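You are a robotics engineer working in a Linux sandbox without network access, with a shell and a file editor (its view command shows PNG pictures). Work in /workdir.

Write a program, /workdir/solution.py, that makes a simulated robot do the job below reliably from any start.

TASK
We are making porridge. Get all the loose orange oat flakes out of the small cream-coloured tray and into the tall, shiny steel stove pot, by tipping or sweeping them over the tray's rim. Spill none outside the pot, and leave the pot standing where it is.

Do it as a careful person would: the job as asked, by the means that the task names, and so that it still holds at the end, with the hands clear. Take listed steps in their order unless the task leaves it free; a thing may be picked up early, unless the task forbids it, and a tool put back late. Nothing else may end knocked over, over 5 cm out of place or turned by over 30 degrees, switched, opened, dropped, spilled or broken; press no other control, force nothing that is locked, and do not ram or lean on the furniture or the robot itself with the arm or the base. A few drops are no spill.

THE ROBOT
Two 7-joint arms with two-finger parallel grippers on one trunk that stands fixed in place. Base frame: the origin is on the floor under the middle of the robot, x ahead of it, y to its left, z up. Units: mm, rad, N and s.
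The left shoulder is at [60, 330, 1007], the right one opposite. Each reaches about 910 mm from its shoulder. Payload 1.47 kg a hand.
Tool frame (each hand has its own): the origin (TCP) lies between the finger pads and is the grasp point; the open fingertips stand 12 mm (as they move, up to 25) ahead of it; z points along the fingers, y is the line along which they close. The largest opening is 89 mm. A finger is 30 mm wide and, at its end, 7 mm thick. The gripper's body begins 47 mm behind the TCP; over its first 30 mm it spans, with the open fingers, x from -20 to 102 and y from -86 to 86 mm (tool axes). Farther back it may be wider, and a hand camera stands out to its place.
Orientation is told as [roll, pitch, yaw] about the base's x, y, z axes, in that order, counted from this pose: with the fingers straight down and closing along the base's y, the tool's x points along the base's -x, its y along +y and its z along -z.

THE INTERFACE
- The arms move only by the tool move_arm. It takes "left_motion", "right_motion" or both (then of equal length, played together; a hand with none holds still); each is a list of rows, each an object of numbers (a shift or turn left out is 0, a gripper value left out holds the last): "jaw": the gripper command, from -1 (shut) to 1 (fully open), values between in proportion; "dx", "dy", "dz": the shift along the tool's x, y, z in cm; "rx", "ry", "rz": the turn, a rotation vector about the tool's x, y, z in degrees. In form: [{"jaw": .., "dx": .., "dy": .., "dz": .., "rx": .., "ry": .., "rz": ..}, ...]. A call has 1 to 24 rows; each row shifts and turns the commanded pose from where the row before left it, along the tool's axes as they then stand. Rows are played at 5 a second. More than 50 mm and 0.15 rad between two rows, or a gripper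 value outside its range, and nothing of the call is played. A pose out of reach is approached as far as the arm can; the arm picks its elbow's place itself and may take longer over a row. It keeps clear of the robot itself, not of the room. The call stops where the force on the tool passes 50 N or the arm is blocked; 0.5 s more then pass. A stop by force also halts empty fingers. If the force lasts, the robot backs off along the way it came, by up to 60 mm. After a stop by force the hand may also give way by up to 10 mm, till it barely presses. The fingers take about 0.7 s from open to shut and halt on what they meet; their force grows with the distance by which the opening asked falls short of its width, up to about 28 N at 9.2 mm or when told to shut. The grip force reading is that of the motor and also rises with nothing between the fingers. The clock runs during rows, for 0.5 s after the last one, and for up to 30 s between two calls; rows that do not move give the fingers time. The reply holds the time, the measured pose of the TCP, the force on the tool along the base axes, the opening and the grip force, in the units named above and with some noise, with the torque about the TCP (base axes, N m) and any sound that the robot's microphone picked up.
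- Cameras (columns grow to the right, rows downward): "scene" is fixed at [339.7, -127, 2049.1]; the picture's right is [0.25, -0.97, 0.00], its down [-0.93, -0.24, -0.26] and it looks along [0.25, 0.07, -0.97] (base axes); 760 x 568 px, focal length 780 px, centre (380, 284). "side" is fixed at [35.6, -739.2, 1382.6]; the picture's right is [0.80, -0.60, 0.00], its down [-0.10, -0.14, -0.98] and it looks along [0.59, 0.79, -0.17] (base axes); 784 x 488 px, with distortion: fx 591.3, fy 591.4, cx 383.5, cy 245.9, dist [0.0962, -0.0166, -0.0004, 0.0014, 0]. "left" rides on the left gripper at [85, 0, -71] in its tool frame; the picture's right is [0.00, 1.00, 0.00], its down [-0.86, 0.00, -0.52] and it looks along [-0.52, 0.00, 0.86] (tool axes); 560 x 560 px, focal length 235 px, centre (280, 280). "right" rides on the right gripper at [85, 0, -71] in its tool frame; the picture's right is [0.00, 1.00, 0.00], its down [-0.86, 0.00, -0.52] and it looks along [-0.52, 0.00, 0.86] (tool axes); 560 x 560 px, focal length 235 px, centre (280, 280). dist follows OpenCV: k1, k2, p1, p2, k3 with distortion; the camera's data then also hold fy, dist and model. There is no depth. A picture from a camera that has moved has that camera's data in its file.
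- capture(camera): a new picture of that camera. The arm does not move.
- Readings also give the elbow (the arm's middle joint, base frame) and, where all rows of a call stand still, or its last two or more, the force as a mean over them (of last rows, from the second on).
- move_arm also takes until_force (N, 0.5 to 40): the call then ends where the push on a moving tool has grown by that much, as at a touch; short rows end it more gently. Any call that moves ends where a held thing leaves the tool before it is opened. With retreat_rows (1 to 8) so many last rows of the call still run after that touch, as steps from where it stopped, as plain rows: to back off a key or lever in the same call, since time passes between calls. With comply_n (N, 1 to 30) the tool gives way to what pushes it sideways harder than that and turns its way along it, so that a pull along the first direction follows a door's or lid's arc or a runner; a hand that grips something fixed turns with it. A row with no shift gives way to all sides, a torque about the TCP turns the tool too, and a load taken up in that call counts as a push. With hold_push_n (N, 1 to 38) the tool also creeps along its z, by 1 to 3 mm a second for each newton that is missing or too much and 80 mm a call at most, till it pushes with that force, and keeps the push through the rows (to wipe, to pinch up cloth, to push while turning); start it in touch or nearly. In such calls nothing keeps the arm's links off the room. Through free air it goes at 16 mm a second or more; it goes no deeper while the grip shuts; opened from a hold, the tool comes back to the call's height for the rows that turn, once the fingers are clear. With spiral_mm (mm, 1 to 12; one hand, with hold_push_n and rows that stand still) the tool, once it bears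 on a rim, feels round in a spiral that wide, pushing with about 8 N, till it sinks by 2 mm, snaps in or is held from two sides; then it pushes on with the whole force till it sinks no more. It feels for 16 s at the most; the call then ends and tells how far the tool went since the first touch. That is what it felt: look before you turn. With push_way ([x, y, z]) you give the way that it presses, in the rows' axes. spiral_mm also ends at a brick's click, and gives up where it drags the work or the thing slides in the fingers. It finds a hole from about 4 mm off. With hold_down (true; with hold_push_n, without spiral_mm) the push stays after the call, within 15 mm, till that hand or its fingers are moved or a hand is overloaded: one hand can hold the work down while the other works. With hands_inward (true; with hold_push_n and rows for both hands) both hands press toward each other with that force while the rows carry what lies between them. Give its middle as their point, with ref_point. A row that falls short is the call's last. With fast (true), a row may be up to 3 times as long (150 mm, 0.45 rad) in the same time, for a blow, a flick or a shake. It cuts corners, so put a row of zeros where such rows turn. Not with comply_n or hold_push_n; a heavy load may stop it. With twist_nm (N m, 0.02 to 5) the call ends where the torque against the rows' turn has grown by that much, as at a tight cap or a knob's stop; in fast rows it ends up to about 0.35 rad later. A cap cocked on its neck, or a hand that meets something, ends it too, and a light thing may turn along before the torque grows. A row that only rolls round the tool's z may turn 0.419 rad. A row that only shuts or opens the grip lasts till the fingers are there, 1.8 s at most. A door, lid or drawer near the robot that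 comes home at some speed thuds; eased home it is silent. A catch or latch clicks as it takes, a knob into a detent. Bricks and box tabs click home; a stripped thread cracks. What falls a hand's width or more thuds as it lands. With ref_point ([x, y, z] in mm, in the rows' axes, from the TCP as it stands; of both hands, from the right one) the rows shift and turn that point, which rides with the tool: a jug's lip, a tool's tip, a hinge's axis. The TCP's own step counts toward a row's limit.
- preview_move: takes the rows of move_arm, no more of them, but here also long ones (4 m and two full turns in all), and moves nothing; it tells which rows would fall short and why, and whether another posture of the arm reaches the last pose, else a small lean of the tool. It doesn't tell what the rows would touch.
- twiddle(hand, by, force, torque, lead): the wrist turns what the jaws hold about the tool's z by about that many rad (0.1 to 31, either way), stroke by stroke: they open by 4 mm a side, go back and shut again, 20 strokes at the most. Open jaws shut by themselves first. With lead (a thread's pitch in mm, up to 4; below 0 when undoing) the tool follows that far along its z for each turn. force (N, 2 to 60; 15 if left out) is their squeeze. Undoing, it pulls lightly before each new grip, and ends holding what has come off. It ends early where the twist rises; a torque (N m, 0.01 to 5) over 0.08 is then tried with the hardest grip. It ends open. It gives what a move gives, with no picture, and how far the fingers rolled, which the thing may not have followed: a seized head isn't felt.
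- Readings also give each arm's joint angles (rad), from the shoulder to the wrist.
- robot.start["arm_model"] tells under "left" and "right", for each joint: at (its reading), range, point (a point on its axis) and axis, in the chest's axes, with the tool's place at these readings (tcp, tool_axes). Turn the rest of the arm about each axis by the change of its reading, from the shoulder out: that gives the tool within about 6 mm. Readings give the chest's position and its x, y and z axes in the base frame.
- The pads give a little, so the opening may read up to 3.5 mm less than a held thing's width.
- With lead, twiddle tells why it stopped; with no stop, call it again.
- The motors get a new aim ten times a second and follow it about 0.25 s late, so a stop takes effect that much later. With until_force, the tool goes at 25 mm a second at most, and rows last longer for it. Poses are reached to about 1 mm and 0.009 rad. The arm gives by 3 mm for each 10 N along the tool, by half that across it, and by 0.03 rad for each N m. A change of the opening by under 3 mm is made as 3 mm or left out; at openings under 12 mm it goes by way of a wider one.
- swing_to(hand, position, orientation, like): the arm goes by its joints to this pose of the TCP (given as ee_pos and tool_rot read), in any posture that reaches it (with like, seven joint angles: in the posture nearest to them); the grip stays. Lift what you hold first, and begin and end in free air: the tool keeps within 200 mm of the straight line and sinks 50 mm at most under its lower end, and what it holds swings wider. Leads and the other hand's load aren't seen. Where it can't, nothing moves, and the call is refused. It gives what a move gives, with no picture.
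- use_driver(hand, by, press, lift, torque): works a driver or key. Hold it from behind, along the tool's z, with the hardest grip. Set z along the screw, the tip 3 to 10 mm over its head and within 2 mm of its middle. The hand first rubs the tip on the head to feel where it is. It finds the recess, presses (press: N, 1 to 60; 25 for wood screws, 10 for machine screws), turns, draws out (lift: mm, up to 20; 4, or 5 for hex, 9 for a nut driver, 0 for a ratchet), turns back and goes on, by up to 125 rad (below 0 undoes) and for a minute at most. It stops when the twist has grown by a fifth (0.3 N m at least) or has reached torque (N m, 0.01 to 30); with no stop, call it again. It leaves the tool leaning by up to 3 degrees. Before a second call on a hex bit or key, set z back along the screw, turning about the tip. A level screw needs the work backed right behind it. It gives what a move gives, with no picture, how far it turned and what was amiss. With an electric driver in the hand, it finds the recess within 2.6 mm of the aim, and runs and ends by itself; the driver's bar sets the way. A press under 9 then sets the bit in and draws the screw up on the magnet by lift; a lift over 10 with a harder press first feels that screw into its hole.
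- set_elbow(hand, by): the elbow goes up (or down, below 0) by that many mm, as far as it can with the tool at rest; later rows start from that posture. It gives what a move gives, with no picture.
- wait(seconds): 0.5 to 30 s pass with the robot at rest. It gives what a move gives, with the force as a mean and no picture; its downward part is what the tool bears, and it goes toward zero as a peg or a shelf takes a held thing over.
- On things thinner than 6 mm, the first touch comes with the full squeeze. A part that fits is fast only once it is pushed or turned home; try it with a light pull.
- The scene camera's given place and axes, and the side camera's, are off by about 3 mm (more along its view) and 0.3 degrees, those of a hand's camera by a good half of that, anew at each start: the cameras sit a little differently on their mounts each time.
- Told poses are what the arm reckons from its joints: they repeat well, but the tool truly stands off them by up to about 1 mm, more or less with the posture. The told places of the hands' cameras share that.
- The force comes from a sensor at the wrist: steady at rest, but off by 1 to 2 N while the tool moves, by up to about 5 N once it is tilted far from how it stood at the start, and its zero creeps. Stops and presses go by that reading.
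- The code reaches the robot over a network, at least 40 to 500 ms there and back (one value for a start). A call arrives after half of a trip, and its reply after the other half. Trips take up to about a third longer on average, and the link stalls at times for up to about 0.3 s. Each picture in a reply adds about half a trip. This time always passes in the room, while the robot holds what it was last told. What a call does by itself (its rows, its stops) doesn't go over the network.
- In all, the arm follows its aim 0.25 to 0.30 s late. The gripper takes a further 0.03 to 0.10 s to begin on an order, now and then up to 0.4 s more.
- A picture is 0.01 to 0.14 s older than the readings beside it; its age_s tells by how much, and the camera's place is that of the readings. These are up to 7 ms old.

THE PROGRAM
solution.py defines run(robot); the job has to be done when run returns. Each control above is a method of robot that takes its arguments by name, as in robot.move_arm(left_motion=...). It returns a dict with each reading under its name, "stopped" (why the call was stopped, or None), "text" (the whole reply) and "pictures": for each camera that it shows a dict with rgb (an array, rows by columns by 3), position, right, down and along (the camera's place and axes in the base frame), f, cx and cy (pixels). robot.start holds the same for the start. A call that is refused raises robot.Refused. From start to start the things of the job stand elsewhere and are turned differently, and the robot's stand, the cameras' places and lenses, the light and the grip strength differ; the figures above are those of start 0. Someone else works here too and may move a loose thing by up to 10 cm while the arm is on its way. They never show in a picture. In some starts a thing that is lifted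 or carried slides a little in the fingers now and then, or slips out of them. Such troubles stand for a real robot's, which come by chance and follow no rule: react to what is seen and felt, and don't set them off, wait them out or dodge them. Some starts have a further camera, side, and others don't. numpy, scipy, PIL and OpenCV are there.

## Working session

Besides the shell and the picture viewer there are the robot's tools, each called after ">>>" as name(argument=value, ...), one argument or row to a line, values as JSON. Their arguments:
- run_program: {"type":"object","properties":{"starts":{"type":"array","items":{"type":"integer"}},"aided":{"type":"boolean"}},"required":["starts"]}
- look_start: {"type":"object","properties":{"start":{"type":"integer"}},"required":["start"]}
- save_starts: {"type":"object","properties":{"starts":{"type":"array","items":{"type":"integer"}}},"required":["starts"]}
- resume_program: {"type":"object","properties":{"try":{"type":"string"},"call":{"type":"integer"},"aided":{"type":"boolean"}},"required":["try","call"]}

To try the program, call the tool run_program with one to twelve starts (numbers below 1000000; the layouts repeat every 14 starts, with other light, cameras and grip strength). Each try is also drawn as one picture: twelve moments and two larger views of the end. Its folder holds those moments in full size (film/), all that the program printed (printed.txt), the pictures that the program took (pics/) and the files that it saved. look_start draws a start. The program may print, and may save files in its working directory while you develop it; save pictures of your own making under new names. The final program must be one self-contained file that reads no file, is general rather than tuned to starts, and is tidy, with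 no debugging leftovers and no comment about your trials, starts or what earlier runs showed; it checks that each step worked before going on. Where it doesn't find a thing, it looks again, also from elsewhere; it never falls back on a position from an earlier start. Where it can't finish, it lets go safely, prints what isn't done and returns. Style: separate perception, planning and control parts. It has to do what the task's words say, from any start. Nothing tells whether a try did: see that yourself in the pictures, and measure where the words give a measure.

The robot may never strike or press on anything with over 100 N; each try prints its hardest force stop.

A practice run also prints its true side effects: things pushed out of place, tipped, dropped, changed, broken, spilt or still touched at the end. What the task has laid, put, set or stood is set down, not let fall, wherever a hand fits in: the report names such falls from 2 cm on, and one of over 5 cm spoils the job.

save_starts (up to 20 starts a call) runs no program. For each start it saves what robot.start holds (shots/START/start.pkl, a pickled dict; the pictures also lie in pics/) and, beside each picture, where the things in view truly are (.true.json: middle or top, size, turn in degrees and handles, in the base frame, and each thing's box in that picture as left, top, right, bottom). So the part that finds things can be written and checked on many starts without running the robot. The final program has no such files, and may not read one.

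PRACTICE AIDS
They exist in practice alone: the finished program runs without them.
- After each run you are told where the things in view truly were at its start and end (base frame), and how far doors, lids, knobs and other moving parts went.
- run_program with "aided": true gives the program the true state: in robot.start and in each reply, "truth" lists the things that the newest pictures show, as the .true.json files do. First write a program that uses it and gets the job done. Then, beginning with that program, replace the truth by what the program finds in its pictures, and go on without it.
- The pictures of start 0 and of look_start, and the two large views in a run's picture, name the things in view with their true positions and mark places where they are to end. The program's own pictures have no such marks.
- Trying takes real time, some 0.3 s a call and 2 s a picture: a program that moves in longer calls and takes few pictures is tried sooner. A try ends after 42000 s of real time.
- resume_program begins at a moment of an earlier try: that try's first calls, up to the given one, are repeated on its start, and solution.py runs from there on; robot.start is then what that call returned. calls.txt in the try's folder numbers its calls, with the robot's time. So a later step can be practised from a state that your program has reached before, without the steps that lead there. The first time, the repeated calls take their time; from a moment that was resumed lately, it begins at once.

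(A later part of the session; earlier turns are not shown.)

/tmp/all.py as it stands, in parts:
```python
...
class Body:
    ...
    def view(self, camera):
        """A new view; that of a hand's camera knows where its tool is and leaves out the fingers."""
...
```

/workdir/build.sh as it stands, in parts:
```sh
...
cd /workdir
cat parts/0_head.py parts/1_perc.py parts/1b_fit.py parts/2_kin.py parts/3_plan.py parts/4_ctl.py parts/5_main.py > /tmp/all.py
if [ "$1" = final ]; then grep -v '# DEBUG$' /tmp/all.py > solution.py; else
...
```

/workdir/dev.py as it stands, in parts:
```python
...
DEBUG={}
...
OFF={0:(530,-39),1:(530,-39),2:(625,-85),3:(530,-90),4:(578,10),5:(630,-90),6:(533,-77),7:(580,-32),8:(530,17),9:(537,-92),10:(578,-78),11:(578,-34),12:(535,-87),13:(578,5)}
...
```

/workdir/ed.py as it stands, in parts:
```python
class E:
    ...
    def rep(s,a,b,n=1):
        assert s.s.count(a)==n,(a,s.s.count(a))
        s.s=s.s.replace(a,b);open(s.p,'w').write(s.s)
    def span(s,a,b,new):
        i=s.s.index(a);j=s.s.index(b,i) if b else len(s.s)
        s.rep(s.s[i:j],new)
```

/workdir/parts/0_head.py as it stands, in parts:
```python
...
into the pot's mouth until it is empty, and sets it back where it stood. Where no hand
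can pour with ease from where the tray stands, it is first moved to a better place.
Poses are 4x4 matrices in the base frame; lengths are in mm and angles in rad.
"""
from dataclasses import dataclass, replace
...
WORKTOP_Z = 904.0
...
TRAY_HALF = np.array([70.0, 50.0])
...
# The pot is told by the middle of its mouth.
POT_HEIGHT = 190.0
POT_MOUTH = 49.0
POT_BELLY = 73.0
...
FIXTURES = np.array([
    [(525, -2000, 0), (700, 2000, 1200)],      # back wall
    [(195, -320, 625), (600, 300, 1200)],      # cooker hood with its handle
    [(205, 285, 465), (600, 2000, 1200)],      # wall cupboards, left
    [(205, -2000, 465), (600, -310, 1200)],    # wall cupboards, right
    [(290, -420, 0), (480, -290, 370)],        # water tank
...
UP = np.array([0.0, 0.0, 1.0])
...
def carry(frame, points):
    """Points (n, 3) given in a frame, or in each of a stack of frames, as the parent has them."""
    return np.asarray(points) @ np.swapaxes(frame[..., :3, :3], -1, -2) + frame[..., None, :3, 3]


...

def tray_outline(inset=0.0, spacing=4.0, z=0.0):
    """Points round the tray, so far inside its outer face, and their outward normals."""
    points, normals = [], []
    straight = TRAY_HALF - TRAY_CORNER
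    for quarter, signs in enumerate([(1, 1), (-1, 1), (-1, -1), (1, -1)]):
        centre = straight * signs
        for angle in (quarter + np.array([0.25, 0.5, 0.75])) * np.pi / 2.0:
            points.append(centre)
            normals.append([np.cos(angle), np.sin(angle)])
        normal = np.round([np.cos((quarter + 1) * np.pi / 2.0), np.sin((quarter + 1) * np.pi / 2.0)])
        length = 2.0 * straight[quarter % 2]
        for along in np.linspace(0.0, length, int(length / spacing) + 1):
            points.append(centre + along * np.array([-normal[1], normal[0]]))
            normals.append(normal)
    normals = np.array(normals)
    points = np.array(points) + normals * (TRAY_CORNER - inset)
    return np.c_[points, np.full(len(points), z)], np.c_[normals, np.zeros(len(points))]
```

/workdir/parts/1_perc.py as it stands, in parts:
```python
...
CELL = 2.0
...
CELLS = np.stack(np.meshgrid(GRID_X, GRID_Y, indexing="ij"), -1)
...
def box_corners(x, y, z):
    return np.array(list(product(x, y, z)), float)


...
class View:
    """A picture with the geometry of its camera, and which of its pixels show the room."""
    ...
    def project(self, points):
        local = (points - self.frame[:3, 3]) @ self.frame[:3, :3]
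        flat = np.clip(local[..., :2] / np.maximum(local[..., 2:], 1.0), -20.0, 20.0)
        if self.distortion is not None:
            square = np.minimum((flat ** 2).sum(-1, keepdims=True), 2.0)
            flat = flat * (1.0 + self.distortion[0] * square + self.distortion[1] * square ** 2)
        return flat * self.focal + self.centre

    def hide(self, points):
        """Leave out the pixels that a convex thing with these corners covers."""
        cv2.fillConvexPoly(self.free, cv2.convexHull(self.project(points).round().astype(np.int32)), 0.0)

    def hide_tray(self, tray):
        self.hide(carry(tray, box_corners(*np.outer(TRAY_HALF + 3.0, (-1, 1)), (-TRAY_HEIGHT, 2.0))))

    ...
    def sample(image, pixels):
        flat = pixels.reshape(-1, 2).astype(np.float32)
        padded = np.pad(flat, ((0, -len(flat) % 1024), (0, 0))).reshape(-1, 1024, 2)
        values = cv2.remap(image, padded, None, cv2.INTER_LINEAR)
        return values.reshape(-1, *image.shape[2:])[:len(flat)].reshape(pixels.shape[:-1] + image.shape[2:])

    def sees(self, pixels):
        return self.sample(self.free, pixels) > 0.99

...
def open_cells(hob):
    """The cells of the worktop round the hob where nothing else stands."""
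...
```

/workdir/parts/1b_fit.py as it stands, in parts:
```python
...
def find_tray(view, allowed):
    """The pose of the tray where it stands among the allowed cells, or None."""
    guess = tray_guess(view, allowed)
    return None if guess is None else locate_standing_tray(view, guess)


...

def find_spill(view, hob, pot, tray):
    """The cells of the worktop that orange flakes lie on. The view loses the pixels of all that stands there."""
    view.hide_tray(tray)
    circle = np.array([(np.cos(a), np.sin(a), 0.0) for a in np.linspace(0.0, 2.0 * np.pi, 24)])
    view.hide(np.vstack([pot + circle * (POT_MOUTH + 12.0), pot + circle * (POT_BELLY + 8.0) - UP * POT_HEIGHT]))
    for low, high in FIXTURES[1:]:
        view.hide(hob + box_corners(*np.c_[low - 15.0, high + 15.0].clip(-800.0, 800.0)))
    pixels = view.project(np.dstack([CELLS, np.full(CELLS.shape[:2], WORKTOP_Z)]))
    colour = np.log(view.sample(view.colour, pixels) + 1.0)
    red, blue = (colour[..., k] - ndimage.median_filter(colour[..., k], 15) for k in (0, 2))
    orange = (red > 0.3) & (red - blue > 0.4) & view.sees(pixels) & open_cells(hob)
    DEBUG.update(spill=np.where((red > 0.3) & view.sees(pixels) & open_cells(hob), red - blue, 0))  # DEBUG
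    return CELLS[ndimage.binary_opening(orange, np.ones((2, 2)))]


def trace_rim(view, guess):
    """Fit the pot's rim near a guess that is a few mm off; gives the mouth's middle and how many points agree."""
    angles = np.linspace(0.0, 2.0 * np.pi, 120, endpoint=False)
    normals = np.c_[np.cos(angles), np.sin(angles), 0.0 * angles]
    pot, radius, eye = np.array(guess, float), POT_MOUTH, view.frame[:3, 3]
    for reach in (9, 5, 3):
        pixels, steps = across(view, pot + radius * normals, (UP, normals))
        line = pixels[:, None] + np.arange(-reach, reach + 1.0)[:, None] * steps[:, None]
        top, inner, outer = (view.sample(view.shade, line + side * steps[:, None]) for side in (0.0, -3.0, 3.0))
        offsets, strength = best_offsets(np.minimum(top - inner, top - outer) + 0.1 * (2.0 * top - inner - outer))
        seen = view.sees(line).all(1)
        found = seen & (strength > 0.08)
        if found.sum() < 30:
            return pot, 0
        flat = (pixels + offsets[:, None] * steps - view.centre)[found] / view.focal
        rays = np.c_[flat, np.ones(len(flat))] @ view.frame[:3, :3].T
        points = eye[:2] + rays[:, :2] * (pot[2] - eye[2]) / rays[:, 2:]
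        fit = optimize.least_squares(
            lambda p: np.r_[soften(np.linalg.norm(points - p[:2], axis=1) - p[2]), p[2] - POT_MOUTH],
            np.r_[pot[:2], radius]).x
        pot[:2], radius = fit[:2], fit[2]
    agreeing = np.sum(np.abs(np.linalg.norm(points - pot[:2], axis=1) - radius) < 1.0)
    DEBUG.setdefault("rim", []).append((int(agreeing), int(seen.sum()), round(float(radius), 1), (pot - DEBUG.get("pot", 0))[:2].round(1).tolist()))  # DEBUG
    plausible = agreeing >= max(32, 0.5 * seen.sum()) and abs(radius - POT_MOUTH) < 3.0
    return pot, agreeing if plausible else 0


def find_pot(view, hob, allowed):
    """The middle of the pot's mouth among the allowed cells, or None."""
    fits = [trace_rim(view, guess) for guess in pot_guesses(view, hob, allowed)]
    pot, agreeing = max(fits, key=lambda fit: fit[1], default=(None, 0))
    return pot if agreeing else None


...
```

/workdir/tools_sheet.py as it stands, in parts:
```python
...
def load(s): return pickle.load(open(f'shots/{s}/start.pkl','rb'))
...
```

View /workdir/runs/019_start367/film.png

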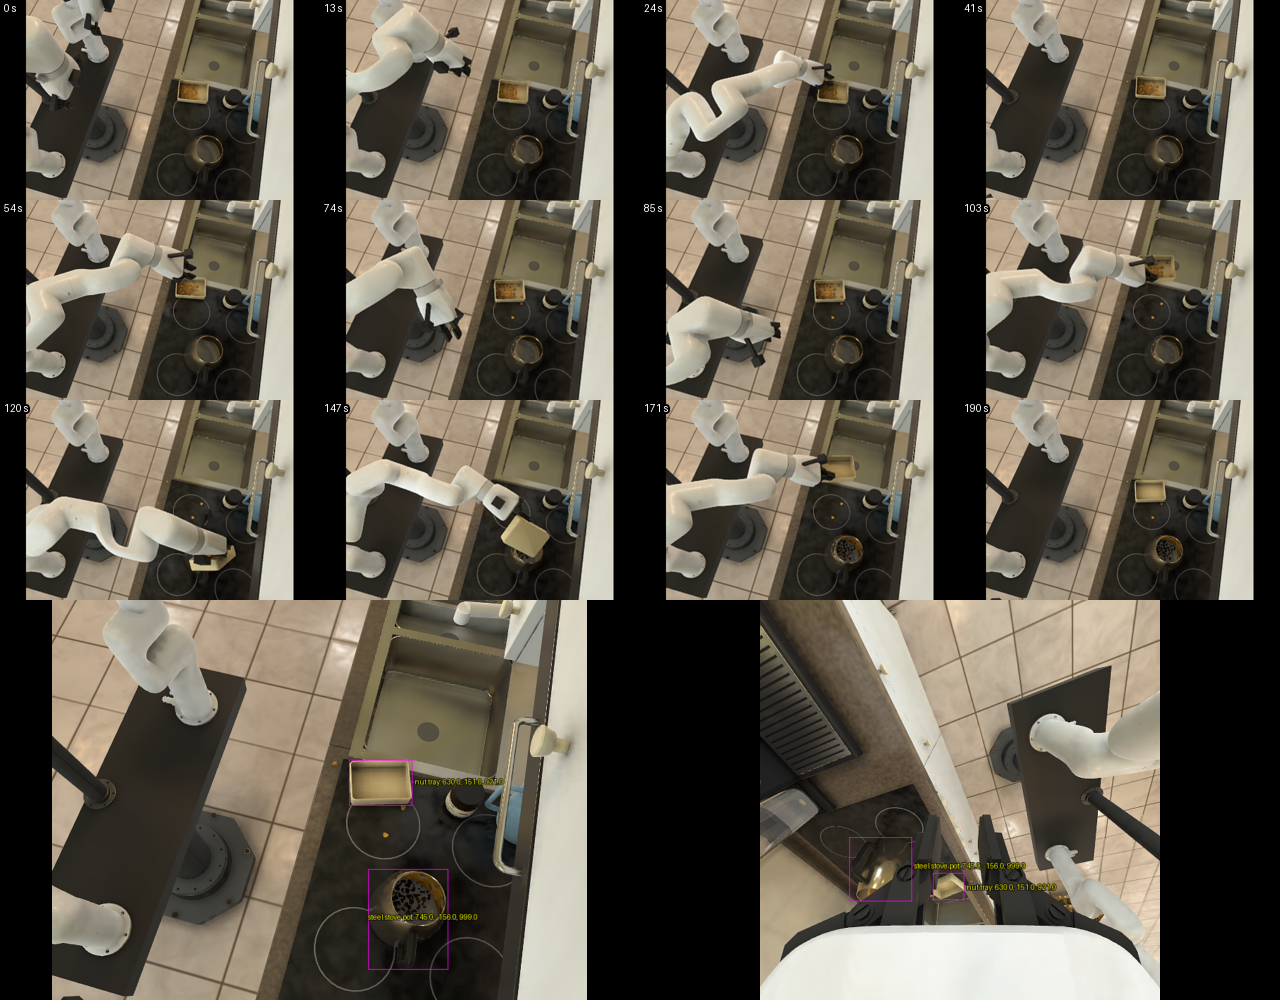

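```bash
cd /workdir && cp solution.py /tmp/solution_c041.py && rm -rf parts_v3 && cp -r parts parts_v3 && cat parts/1_perc.py && cat spill.py && cat inject.py && cat held.py | head -40
```

```text
# ======================================================================================
# Perception
# ======================================================================================

# The part of the worktop that is searched: x and y of the cells of a view from above.
CELL = 2.0
GRID_X = np.arange(380.0, 1160.0, CELL)
GRID_Y = np.arange(-560.0, 520.0, CELL)
CELLS = np.stack(np.meshgrid(GRID_X, GRID_Y, indexing="ij"), -1)

# The hob's cooking rings, counted from the middle of its front edge.
RING_RADIUS = 86.0
RING_CENTRES = np.array([(130.0, 146.0), (130.0, -146.0), (380.0, 146.0), (380.0, -146.0)])


def box_corners(x, y, z):
    return np.array(list(product(x, y, z)), float)


def hand_shapes(opening):
    """Convex parts of the hand that its own camera sees, in the tool's frame."""
    shapes = [box_corners((-25, 29), (-40, 40), (-62, -49))]
    for side in (-1.0, 1.0):
        face = side * opening / 2.0
        shapes.append(box_corners((-18, 17), (face - 2.5 * side, face + 9.5 * side), (-30, 27)))
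        shapes.append(box_corners((-18, 17), (face - 2.5 * side, face + 15.0 * side), (-36, 6)))
        shapes.append(np.vstack([box_corners((-10, 10), (face, face + 24.0 * side), (-45, -22)),
                                 box_corners((-10, 10), (face + 5.0 * side, face + 54.0 * side), (-62, -48))]))
    return shapes


def camera_frame(picture):
    axes = np.c_[picture["right"], picture["down"], picture["along"]]
    return pose(Rotation.from_matrix(axes).as_matrix(), picture["position"])


class View:
    """A picture with the geometry of its camera, and which of its pixels show the room."""

    def __init__(self, picture):
        self.frame = camera_frame(picture)
        self.focal = np.array([picture["f"], picture.get("fy", picture["f"])])
        self.centre = np.array([picture["cx"], picture["cy"]]) - 0.5
        self.distortion = picture.get("dist")
        self.colour = cv2.GaussianBlur(picture["rgb"].astype(np.float32), (0, 0), 0.7) + 15.0
        self.shade = np.log(self.colour).mean(2)
        self.free = np.zeros(self.shade.shape, np.float32)
        self.free[3:-3, 3:-3] = 1.0
        self.tool = None

    def project(self, points):
        local = (points - self.frame[:3, 3]) @ self.frame[:3, :3]
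        flat = np.clip(local[..., :2] / np.maximum(local[..., 2:], 1.0), -20.0, 20.0)
        if self.distortion is not None:
            square = np.minimum((flat ** 2).sum(-1, keepdims=True), 2.0)
            flat = flat * (1.0 + self.distortion[0] * square + self.distortion[1] * square ** 2)
        return flat * self.focal + self.centre

    def hide(self, points):
        """Leave out the pixels that a convex thing with these corners covers."""
        cv2.fillConvexPoly(self.free, cv2.convexHull(self.project(points).round().astype(np.int32)), 0.0)

    def hide_tray(self, tray):
        self.hide(carry(tray, box_corners(*np.outer(TRAY_HALF + 3.0, (-1, 1)), (-TRAY_HEIGHT, 2.0))))

    @staticmethod
    def sample(image, pixels):
        flat = pixels.reshape(-1, 2).astype(np.float32)
        padded = np.pad(flat, ((0, -len(flat) % 1024), (0, 0))).reshape(-1, 1024, 2)
        values = cv2.remap(image, padded, None, cv2.INTER_LINEAR)
        return values.reshape(-1, *image.shape[2:])[:len(flat)].reshape(pixels.shape[:-1] + image.shape[2:])

    def sees(self, pixels):
        return self.sample(self.free, pixels) > 0.99

    def from_above(self, z):
        """The shade of the level plane at this height on the search grid, and where it is seen."""
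        pixels = self.project(np.dstack([CELLS, np.full(CELLS.shape[:2], z)]))
        return self.sample(self.shade, pixels), self.sees(pixels)


def moved(image, cells):
    """The image read so many cells (down, right) further on."""
    shift = np.array([[1.0, 0.0, -cells[1]], [0.0, 1.0, -cells[0]]])
    return cv2.warpAffine(image, shift, image.shape[::-1])


def ring_votes(view, z, radius, width):
    """For each cell, how much of a thin bright ring round it is seen at this height, from 0 to 1."""
    shade, seen = view.from_above(z)
    seen = cv2.erode(seen.astype(np.float32), np.ones((5, 5)))
    votes = np.zeros_like(shade)
    angles = np.linspace(0.0, np.pi, 24, endpoint=False)
    for angle in angles:
        out = np.array([np.cos(angle), np.sin(angle)])
        along = np.array([-out[1], out[0]])
        line = sum(moved(shade, along * step) for step in (-1.5, 0.0, 1.5)) / 3.0
        inner, outer = line - moved(line, -out * width / CELL), line - moved(line, out * width / CELL)
        ridge = np.maximum(np.minimum(inner, outer) + 0.15 * (inner + outer) - 0.015, 0.0)
        ridge = ridge / (ridge + 0.08) * seen
        votes += moved(ridge, out * radius / CELL) + moved(ridge, -out * radius / CELL)
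    return votes / (2.0 * len(angles))


def peak(scores):
    """The x and y of the best cell, and its score."""
    best = np.unravel_index(np.argmax(scores), scores.shape)
    return CELLS[best], float(scores[best])


def cells_near(point, radius):
    return np.linalg.norm(CELLS - point[:2], axis=-1) < radius


def open_cells(hob):
    """The cells of the worktop round the hob where nothing else stands."""
    local = CELLS - hob[:2]
    free = (local[..., 0] > -20.0) & (np.abs(local[..., 1]) < 430.0)
    for low, high in FIXTURES[FIXTURES[:, 0, 2] <= 0.0, :, :2]:
        free &= ~((local > low - 20.0) & (local < high + 20.0)).all(-1)
    return free


def find_hob(views):
    """The middle of the hob's front edge, from its rings, or None."""
    votes = sum(ring_votes(view, WORKTOP_Z, RING_RADIUS, 5.0) for view in views)
    total = ndimage.maximum_filter(sum(moved(votes, centre / CELL) for centre in RING_CENTRES), 4)
    total = cv2.GaussianBlur(total, (0, 0), 1.5) - cv2.GaussianBlur(total, (0, 0), 15.0)
    place, score = peak(total)
    runner_up = peak(np.where(cells_near(place, 40.0), 0.0, total))[1]
    DEBUG.update(hob=score, hob2=runner_up)  # DEBUG
    return np.r_[place, WORKTOP_Z] if score > max(0.25, 1.2 * runner_up) else None


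def pot_guesses(view, hob, allowed):
    """The likeliest places of the pot's mouth among the allowed cells."""
    votes = ring_votes(view, WORKTOP_Z + POT_HEIGHT, POT_MOUTH, 3.5)
    scores = np.where(allowed, votes - cv2.GaussianBlur(votes, (0, 0), 8.0), 0.0)
    eye = view.frame[:3, 3]
    shrink = 1.0 - POT_HEIGHT / (eye[2] - WORKTOP_Z)
    if abs(RING_RADIUS * shrink - POT_MOUTH) < 9.0:
        # From this height the hob's rings look as large as the pot's rim.
        for centre in hob[:2] + RING_CENTRES:
            scores[cells_near(eye[:2] + (centre - eye[:2]) * shrink, 16.0)] = 0.0
    for _ in range(3):
        place, score = peak(scores)
        if score > 0.07:
            yield np.r_[place, WORKTOP_Z + POT_HEIGHT]
        scores[cells_near(place, 12.0)] = 0.0


def standing_tray(x, y, heading):
    return pose(turn(UP, heading), np.stack(np.broadcast_arrays(x, y, WORKTOP_Z + TRAY_HEIGHT), -1))


def tray_guess(view, allowed):
    """The pose of the tray where it stands on the worktop, to a cell's width, or None."""
    shade, seen = view.from_above(WORKTOP_Z + TRAY_HEIGHT)
    seen = cv2.erode(seen.astype(np.float32), np.ones((5, 5)))
    headings = np.radians(np.arange(0.0, 180.0, 3.0))
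    half = TRAY_HALF - TRAY_WALL / 2.0
    sides = []
    for heading in headings:
        out = np.array([np.cos(heading), np.sin(heading)])
        ridge = 2.0 * shade - moved(shade, out * 4.0 / CELL) - moved(shade, -out * 4.0 / CELL)
        ridge = np.clip(ridge, -0.3, 0.6) * seen
        along = np.array([-out[1], out[0]]) / CELL
        stretch = sum(moved(ridge, along * step) for step in (-8.0, -4.0, 0.0, 4.0, 8.0)) / 5.0
        sides.append([np.sqrt(np.maximum(sum(moved(stretch, along * step) for step in steps) / len(steps), 0.0))
                      for steps in ((-30.0, -10.0, 10.0, 30.0), (-50.0, -30.0, -10.0, 10.0, 30.0, 50.0))])
    best = (0.0, None)
    for k, heading in enumerate(headings):
        length = np.array([np.cos(heading), np.sin(heading)]) / CELL
        width = np.array([-length[1], length[0]])
        ends, flanks = sides[k][0], sides[(k + len(headings) // 2) % len(headings)][1]
        four = [moved(ends, side * half[0] * length) for side in (-1, 1)]
        four += [moved(flanks, side * half[1] * width) for side in (-1, 1)]
        place, score = peak(np.where(allowed, (sum(four) - np.maximum.reduce(four)) / 3.0, 0.0))
        if score > best[0]:
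            best = (score, standing_tray(*place, heading))
    DEBUG.update(tray=best[0])  # DEBUG
    return best[1] if best[0] > 0.3 else None


# spill.py NNN : own check for stray flakes in the pictures taken after the pour; end views side by side in v.png
from held import *
ims=[]
for d in sorted(glob.glob(f'runs/{sys.argv[1]}_start*'),key=lambda d:int(d.split('start')[1])):
    s=int(d.split('start')[1]);hob=np.r_[OFF[s%14],904.]
    f=sorted(glob.glob(d+'/pics/*scene.png'))[-1]
    p=json.load(open(f[:-3]+'json' if os.path.exists(f[:-3]+'json') else d+'/pics/000_scene.json'));p['rgb']=np.array(Image.open(f).convert('RGB'))
    v=View(p);tray=find_tray(v,open_cells(hob));pot=find_pot(v,hob,open_cells(hob))
    if tray is None or pot is None: print(s,'tray/pot not found');continue
    left=len(find_flakes(v,tray));out=[len(find_spill(v,hob,pot,tray))]
    hs=[g for g in sorted(glob.glob(d+'/pics/*.png')) if ('left' in g or 'right' in g) and '/000' not in g]
    k=int(np.argmin([json.load(open(g[:-3]+'json'))['along'][2]*-1 for g in hs]))
    after=[g for g in hs[k+1:] if json.load(open(g[:-3]+'json'))['along'][2]<-0.3]
    for g in after: out.append(len(find_spill(View(pic(g)),hob,pot,tray)))
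    print(s,'in tray',left,'stray cells per view',out)
    a=cv2.resize(cv2.imread(f),(535,400),interpolation=cv2.INTER_AREA);b=cv2.resize(cv2.imread(after[0]),(400,400),interpolation=cv2.INTER_AREA)
    im=np.ascontiguousarray((255*(np.hstack([a,b])/255)**.75).astype(np.uint8));cv2.putText(im,str(s),(5,22),0,.8,(0,255,0),2);ims.append(im)
while len(ims)%2: ims.append(0*ims[0])
for n,j in enumerate(range(0,len(ims),6)):
    cv2.imwrite(f'v{n or ""}.png',np.vstack([np.hstack(ims[i:i+2]) for i in range(j,min(j+6,len(ims)),2)]))


LAYOUTS = {0: [669, 135], 1: [634, 158], 2: [700, 103], 3: [645, 152], 4: [643, 226], 5: [752, -3], 6: [678, 111], 7: [699, 110], 8: [644, 166], 9: [637, 100], 10: [687, 100], 11: [733, 130], 12: [634, 149], 13: [629, 149]}
_run = run
def run(robot):
    tr = robot.start["truth"]
    things = tr["things"] if isinstance(tr, dict) else tr
    c = [t for t in things if t["name"] == "nut tray"][0]["centre"]
    lay = min(LAYOUTS, key=lambda s: np.hypot(LAYOUTS[s][0] - c[0], LAYOUTS[s][1] - c[1]))
    test = TESTS.get(lay)
    dprint("layout", lay, test)
    once = [1]
    if test == "spill":
        old = Handling.pour_path
        def pp(self, pour, pot, tilts):
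            return old(self, pour, pot + np.array([-38.0, 0, 55.0]), tilts)
        Handling.pour_path = pp
    if test == "drop":
        old = Handling.take
        def take(self):
            old(self)
            if once and once.pop():
                self.move([shifted(self.tool, UP * 25)], GENTLE)
                self.body.set_jaws(self.hand, 20.0)
                self.move([shifted(self.tool, UP * 25)], GENTLE)
                self.body.set_jaws(self.hand, 0.0)
        Handling.take = take
    if test and test.startswith("pot"):
        old = Handling.take
        d = np.array(eval(test[3:]) + (0,), float)
        def take(self):
            old(self)
            if once and once.pop():
                self.job.room = replace(self.job.room, pot=self.job.room.pot + d)
        Handling.take = take
    if test == "blind":
        oldv = Body.view
        def view(self, camera):
            v = oldv(self, camera)
            if camera == "scene":
                v.free[:] = 0
            return v
        Body.view = view
    if test == "mid":
        old = Handling.check_grip
        def cg(self):
            v = old(self)
            if self.tray[2, 2] < -0.01 and once and once.pop():
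                raise Upset("test")
            return v
        Handling.check_grip = cg
    if test == "peek":
        old = Handling.sight_pot
        once = [0, 1, 1]
        def sp(self):
            if once and once.pop():
                self.check_grip()
                return False
            return old(self)
        Handling.sight_pot = sp
    _run(robot)
# offline sequences of held-tray views from earlier runs
from dev import *
import re,os
from PIL import Image
MOUNT=None
def pic(f):
    d=json.load(open(f[:-4]+'.json'));d['rgb']=np.array(Image.open(f).convert('RGB'));return d
def sequences(run):
    s=int(run.split('start')[1])
    st=load(s%14)
    mounts={h:np.linalg.inv(tool_of(st,h))@camera_frame(st['pictures'][h]) for h in HANDS}
    fs=[f for f in sorted(glob.glob(f'runs/{run}/pics/*.png')) if ('left' in f or 'right' in f) and not os.path.basename(f).startswith('000')]
    out=[];k=0;tilt=0;fe=0
    for l in open(f'runs/{run}/debug.txt'):
        w=l.split()
        if not w or l[0]==' ': continue
        if w[0]=='survey': fe=float(w[-2])
        if w[0]=='plan' and len(w)>1:
            a=[np.array(x.split(),float) for x in re.findall(r'\[([^\]]*)\]',l)[:3]]
            g=Grasp(a[0],a[1],np.radians(a[2][0]),24.)
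            if g.tool[0,3]*fe>0: g=replace(g,depth=21.)
            hand=w[1];tilt=0
        if w[0]=='tilt': tilt=float(w[1])
        if w[0]=='tray': k+=1
        if w[0]=='calibrate': out.append(dict(grasp=g,hand=hand,mount=mounts[hand],files=[(fs[k],0)]));k+=1
        if w[0]=='grip': out[-1]['files'].append((fs[k],tilt));k+=1
    assert k==len(fs),(run,k,len(fs))
    return out
def hand_view(f,mount,err):
    v=View(pic(f));v.tool=v.frame@np.linalg.inv(mount);v.frame=v.frame@pose(None,err)
    for sh in hand_shapes(3.0): v.hide(carry(v.tool,sh))
    return v
def calibrated(seq):
    grip=seq['grasp'].tool
    view=hand_view(seq['files'][0][0],seq['mount'],np.zeros(3))
    in_hand=locate_held_tray(view,np.linalg.inv(grip))
    tray,closing=view.tool@in_hand,view.tool[:3,1]
    error=UP*(WORKTOP_Z+TRAY_HEIGHT-tray[2,3])-closing*(in_hand@grip)[1,3]
    err=view.frame[:3,:3].T@error
    standing=standing_tray(*(tray[:3,3]+error)[:2],heading_of(view.tool@np.linalg.inv(grip)))
```

```bash
cd /workdir && python3 - <<'EOF'
import cv2,numpy as np
d='runs/019_start367/pics/'
a=cv2.imread(d+'104_scene.png')[140:320,280:460];a=cv2.resize(a,(720,720),interpolation=cv2.INTER_CUBIC)
b=cv2.imread(d+'055_right.png');b=cv2.resize(b,(720,720),interpolation=cv2.INTER_CUBIC)
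c=cv2.imread(d+'059_right.png')[130:410,140:420];c=cv2.resize(c,(720,720),interpolation=cv2.INTER_CUBIC)
e=cv2.imread(d+'073_right.png')[130:410,140:420];e=cv2.resize(e,(720,720),interpolation=cv2.INTER_CUBIC)
cv2.imwrite('w.png',np.vstack([np.hstack([a,b]),np.hstack([c,e])]))
EOF
```

```text
(no output)
```

View /workdir/w.png

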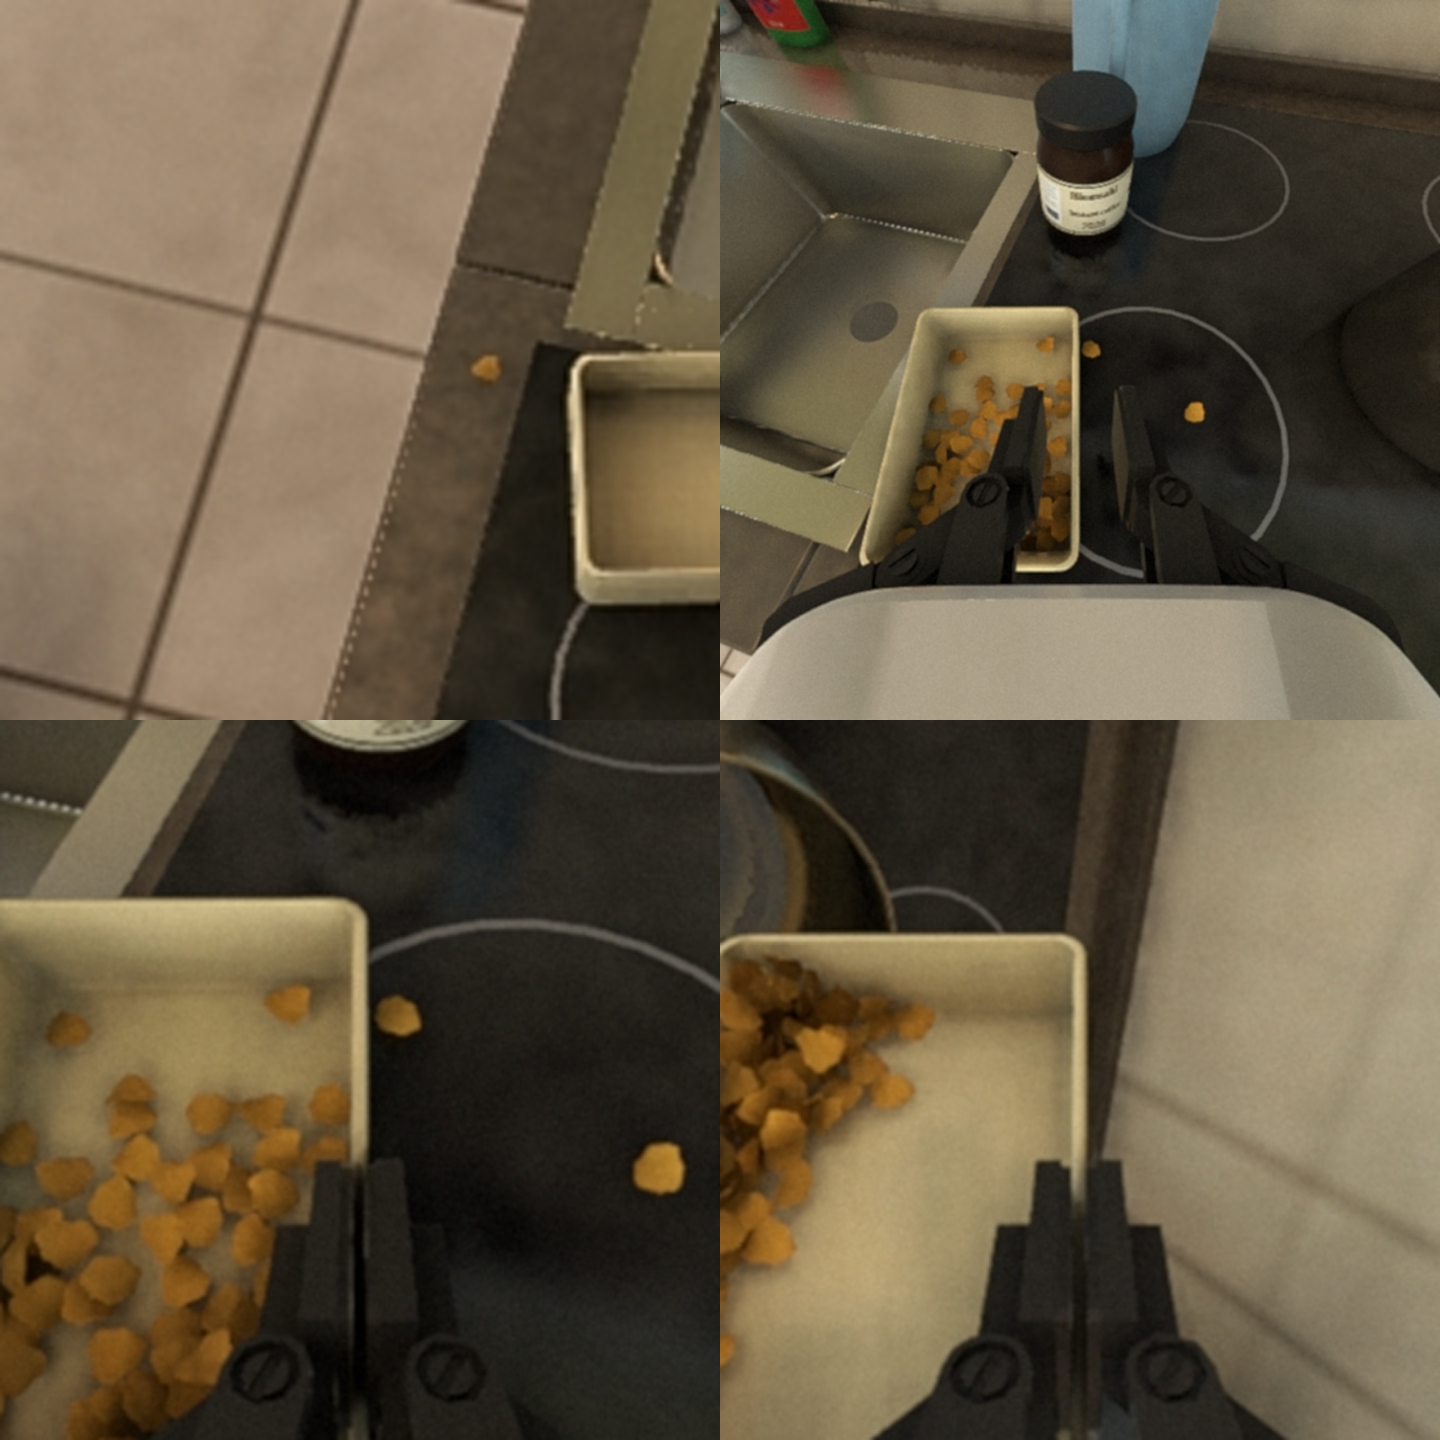

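```bash
cd /workdir && python3 - <<'EOF'
from ed import E
e=E('parts/0_head.py')
e.rep('''can pour with ease from where the tray stands, it is first moved to a better place.
''','''can pour with ease from where the tray stands, it is first moved to a better place.
A flake that has got onto the worktop is laid back in the tray and tipped in with the rest.
''')
e.rep('''POT_HEIGHT = 190.0''','''POT_HEIGHT = 190.0''')
e.rep('''def tray_outline(inset''','''def tray_distance(trays, points):
    """How far each of these points lies outside the standing tray, or outside each of a stack of them."""
    outside = np.abs(carry(np.linalg.inv(trays), points)[..., :2]) - TRAY_HALF
    return np.linalg.norm(np.maximum(outside, 0.0), axis=-1)


def tray_outline(inset''')

e=E('parts/1_perc.py')
e.rep('''def open_cells(hob):
    """The cells of the worktop round the hob where nothing else stands."""
    local = CELLS - hob[:2]
    free = (local[..., 0] > -20.0)''','''def open_cells(hob):
    """The cells of the worktop round the hob where nothing else stands."""
    local = CELLS - hob[:2]
    free = (local[..., 0] > -36.0)''')
e=E('parts/1b_fit.py')
e.span('def find_spill(','def trace_rim','''def find_strays(view, hob, pot, tray):
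    """The places (n, 3) of the worktop that flakes lie on. The view loses the pixels of all that stands there."""
    view.hide_tray(tray)
    circle = np.array([(np.cos(a), np.sin(a), 0.0) for a in np.linspace(0.0, 2.0 * np.pi, 24)])
    view.hide(np.vstack([pot + circle * (POT_MOUTH + 12.0), pot + circle * (POT_BELLY + 8.0) - UP * POT_HEIGHT]))
    for low, high in FIXTURES[1:]:
        view.hide(hob + box_corners(*np.c_[low - 15.0, high + 15.0].clip(-800.0, 800.0)))
    cells = np.dstack([CELLS, np.full(CELLS.shape[:2], WORKTOP_Z)])
    pixels = view.project(cells + UP * 2.0)
    colour = np.log(view.sample(view.colour, pixels) + 1.0)
    red, blue = (colour[..., k] - ndimage.median_filter(colour[..., k], 15) for k in (0, 2))
    orange = (red > 0.3) & (red - blue > 0.4) & view.sees(pixels) & open_cells(hob)
    labels, count = ndimage.label(ndimage.binary_opening(orange, np.ones((2, 2))))
    patches = [cells[labels == label] for label in range(1, count + 1)]
    DEBUG.update(patches=[len(patch) for patch in patches])  # DEBUG
    return np.reshape([patch.mean(0) for patch in patches if len(patch) * CELL ** 2 >= 40.0], (-1, 3))


''')
EOF
cat > t29.py <<'EOF'
# false strays in scene pictures
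from held import *
fs=[]
for d in sorted(glob.glob('runs/01[3-9]_start*')):
    s=int(d.split('start')[1]);sc=sorted(glob.glob(d+'/pics/*scene.png'))
    fs+=[(s,d,f) for f in (sc[1],sc[-1])]
for s,d,f in fs[int(sys.argv[1])::2]:
    hob=np.r_[OFF[s%14],904.]
    p=json.load(open(d+'/pics/000_scene.json'));p['rgb']=np.array(Image.open(f).convert('RGB'))
    v=View(p);tray=find_tray(v,open_cells(hob));pot=find_pot(v,hob,open_cells(hob))
    if tray is None or pot is None: print(f,'not found',tray is None,pot is None);continue
    S=find_strays(v,hob,pot,tray)
    if DEBUG['patches']: print(f,DEBUG['patches'],(S-hob).round().tolist(),flush=True)
EOF
(python3 t29.py 0 > /tmp/a.txt 2>&1 &  python3 t29.py 1 > /tmp/b.txt 2>&1; wait); cat /tmp/a.txt /tmp/b.txt
```

```text
runs/017_start339/pics/062_scene.png [44] [[102.0, -158.0, 0.0]]
runs/019_start367/pics/104_scene.png [14, 49, 25] [[-21.0, 271.0, 0.0], [137.0, 124.0, 0.0], [164.0, 200.0, 0.0]]
```

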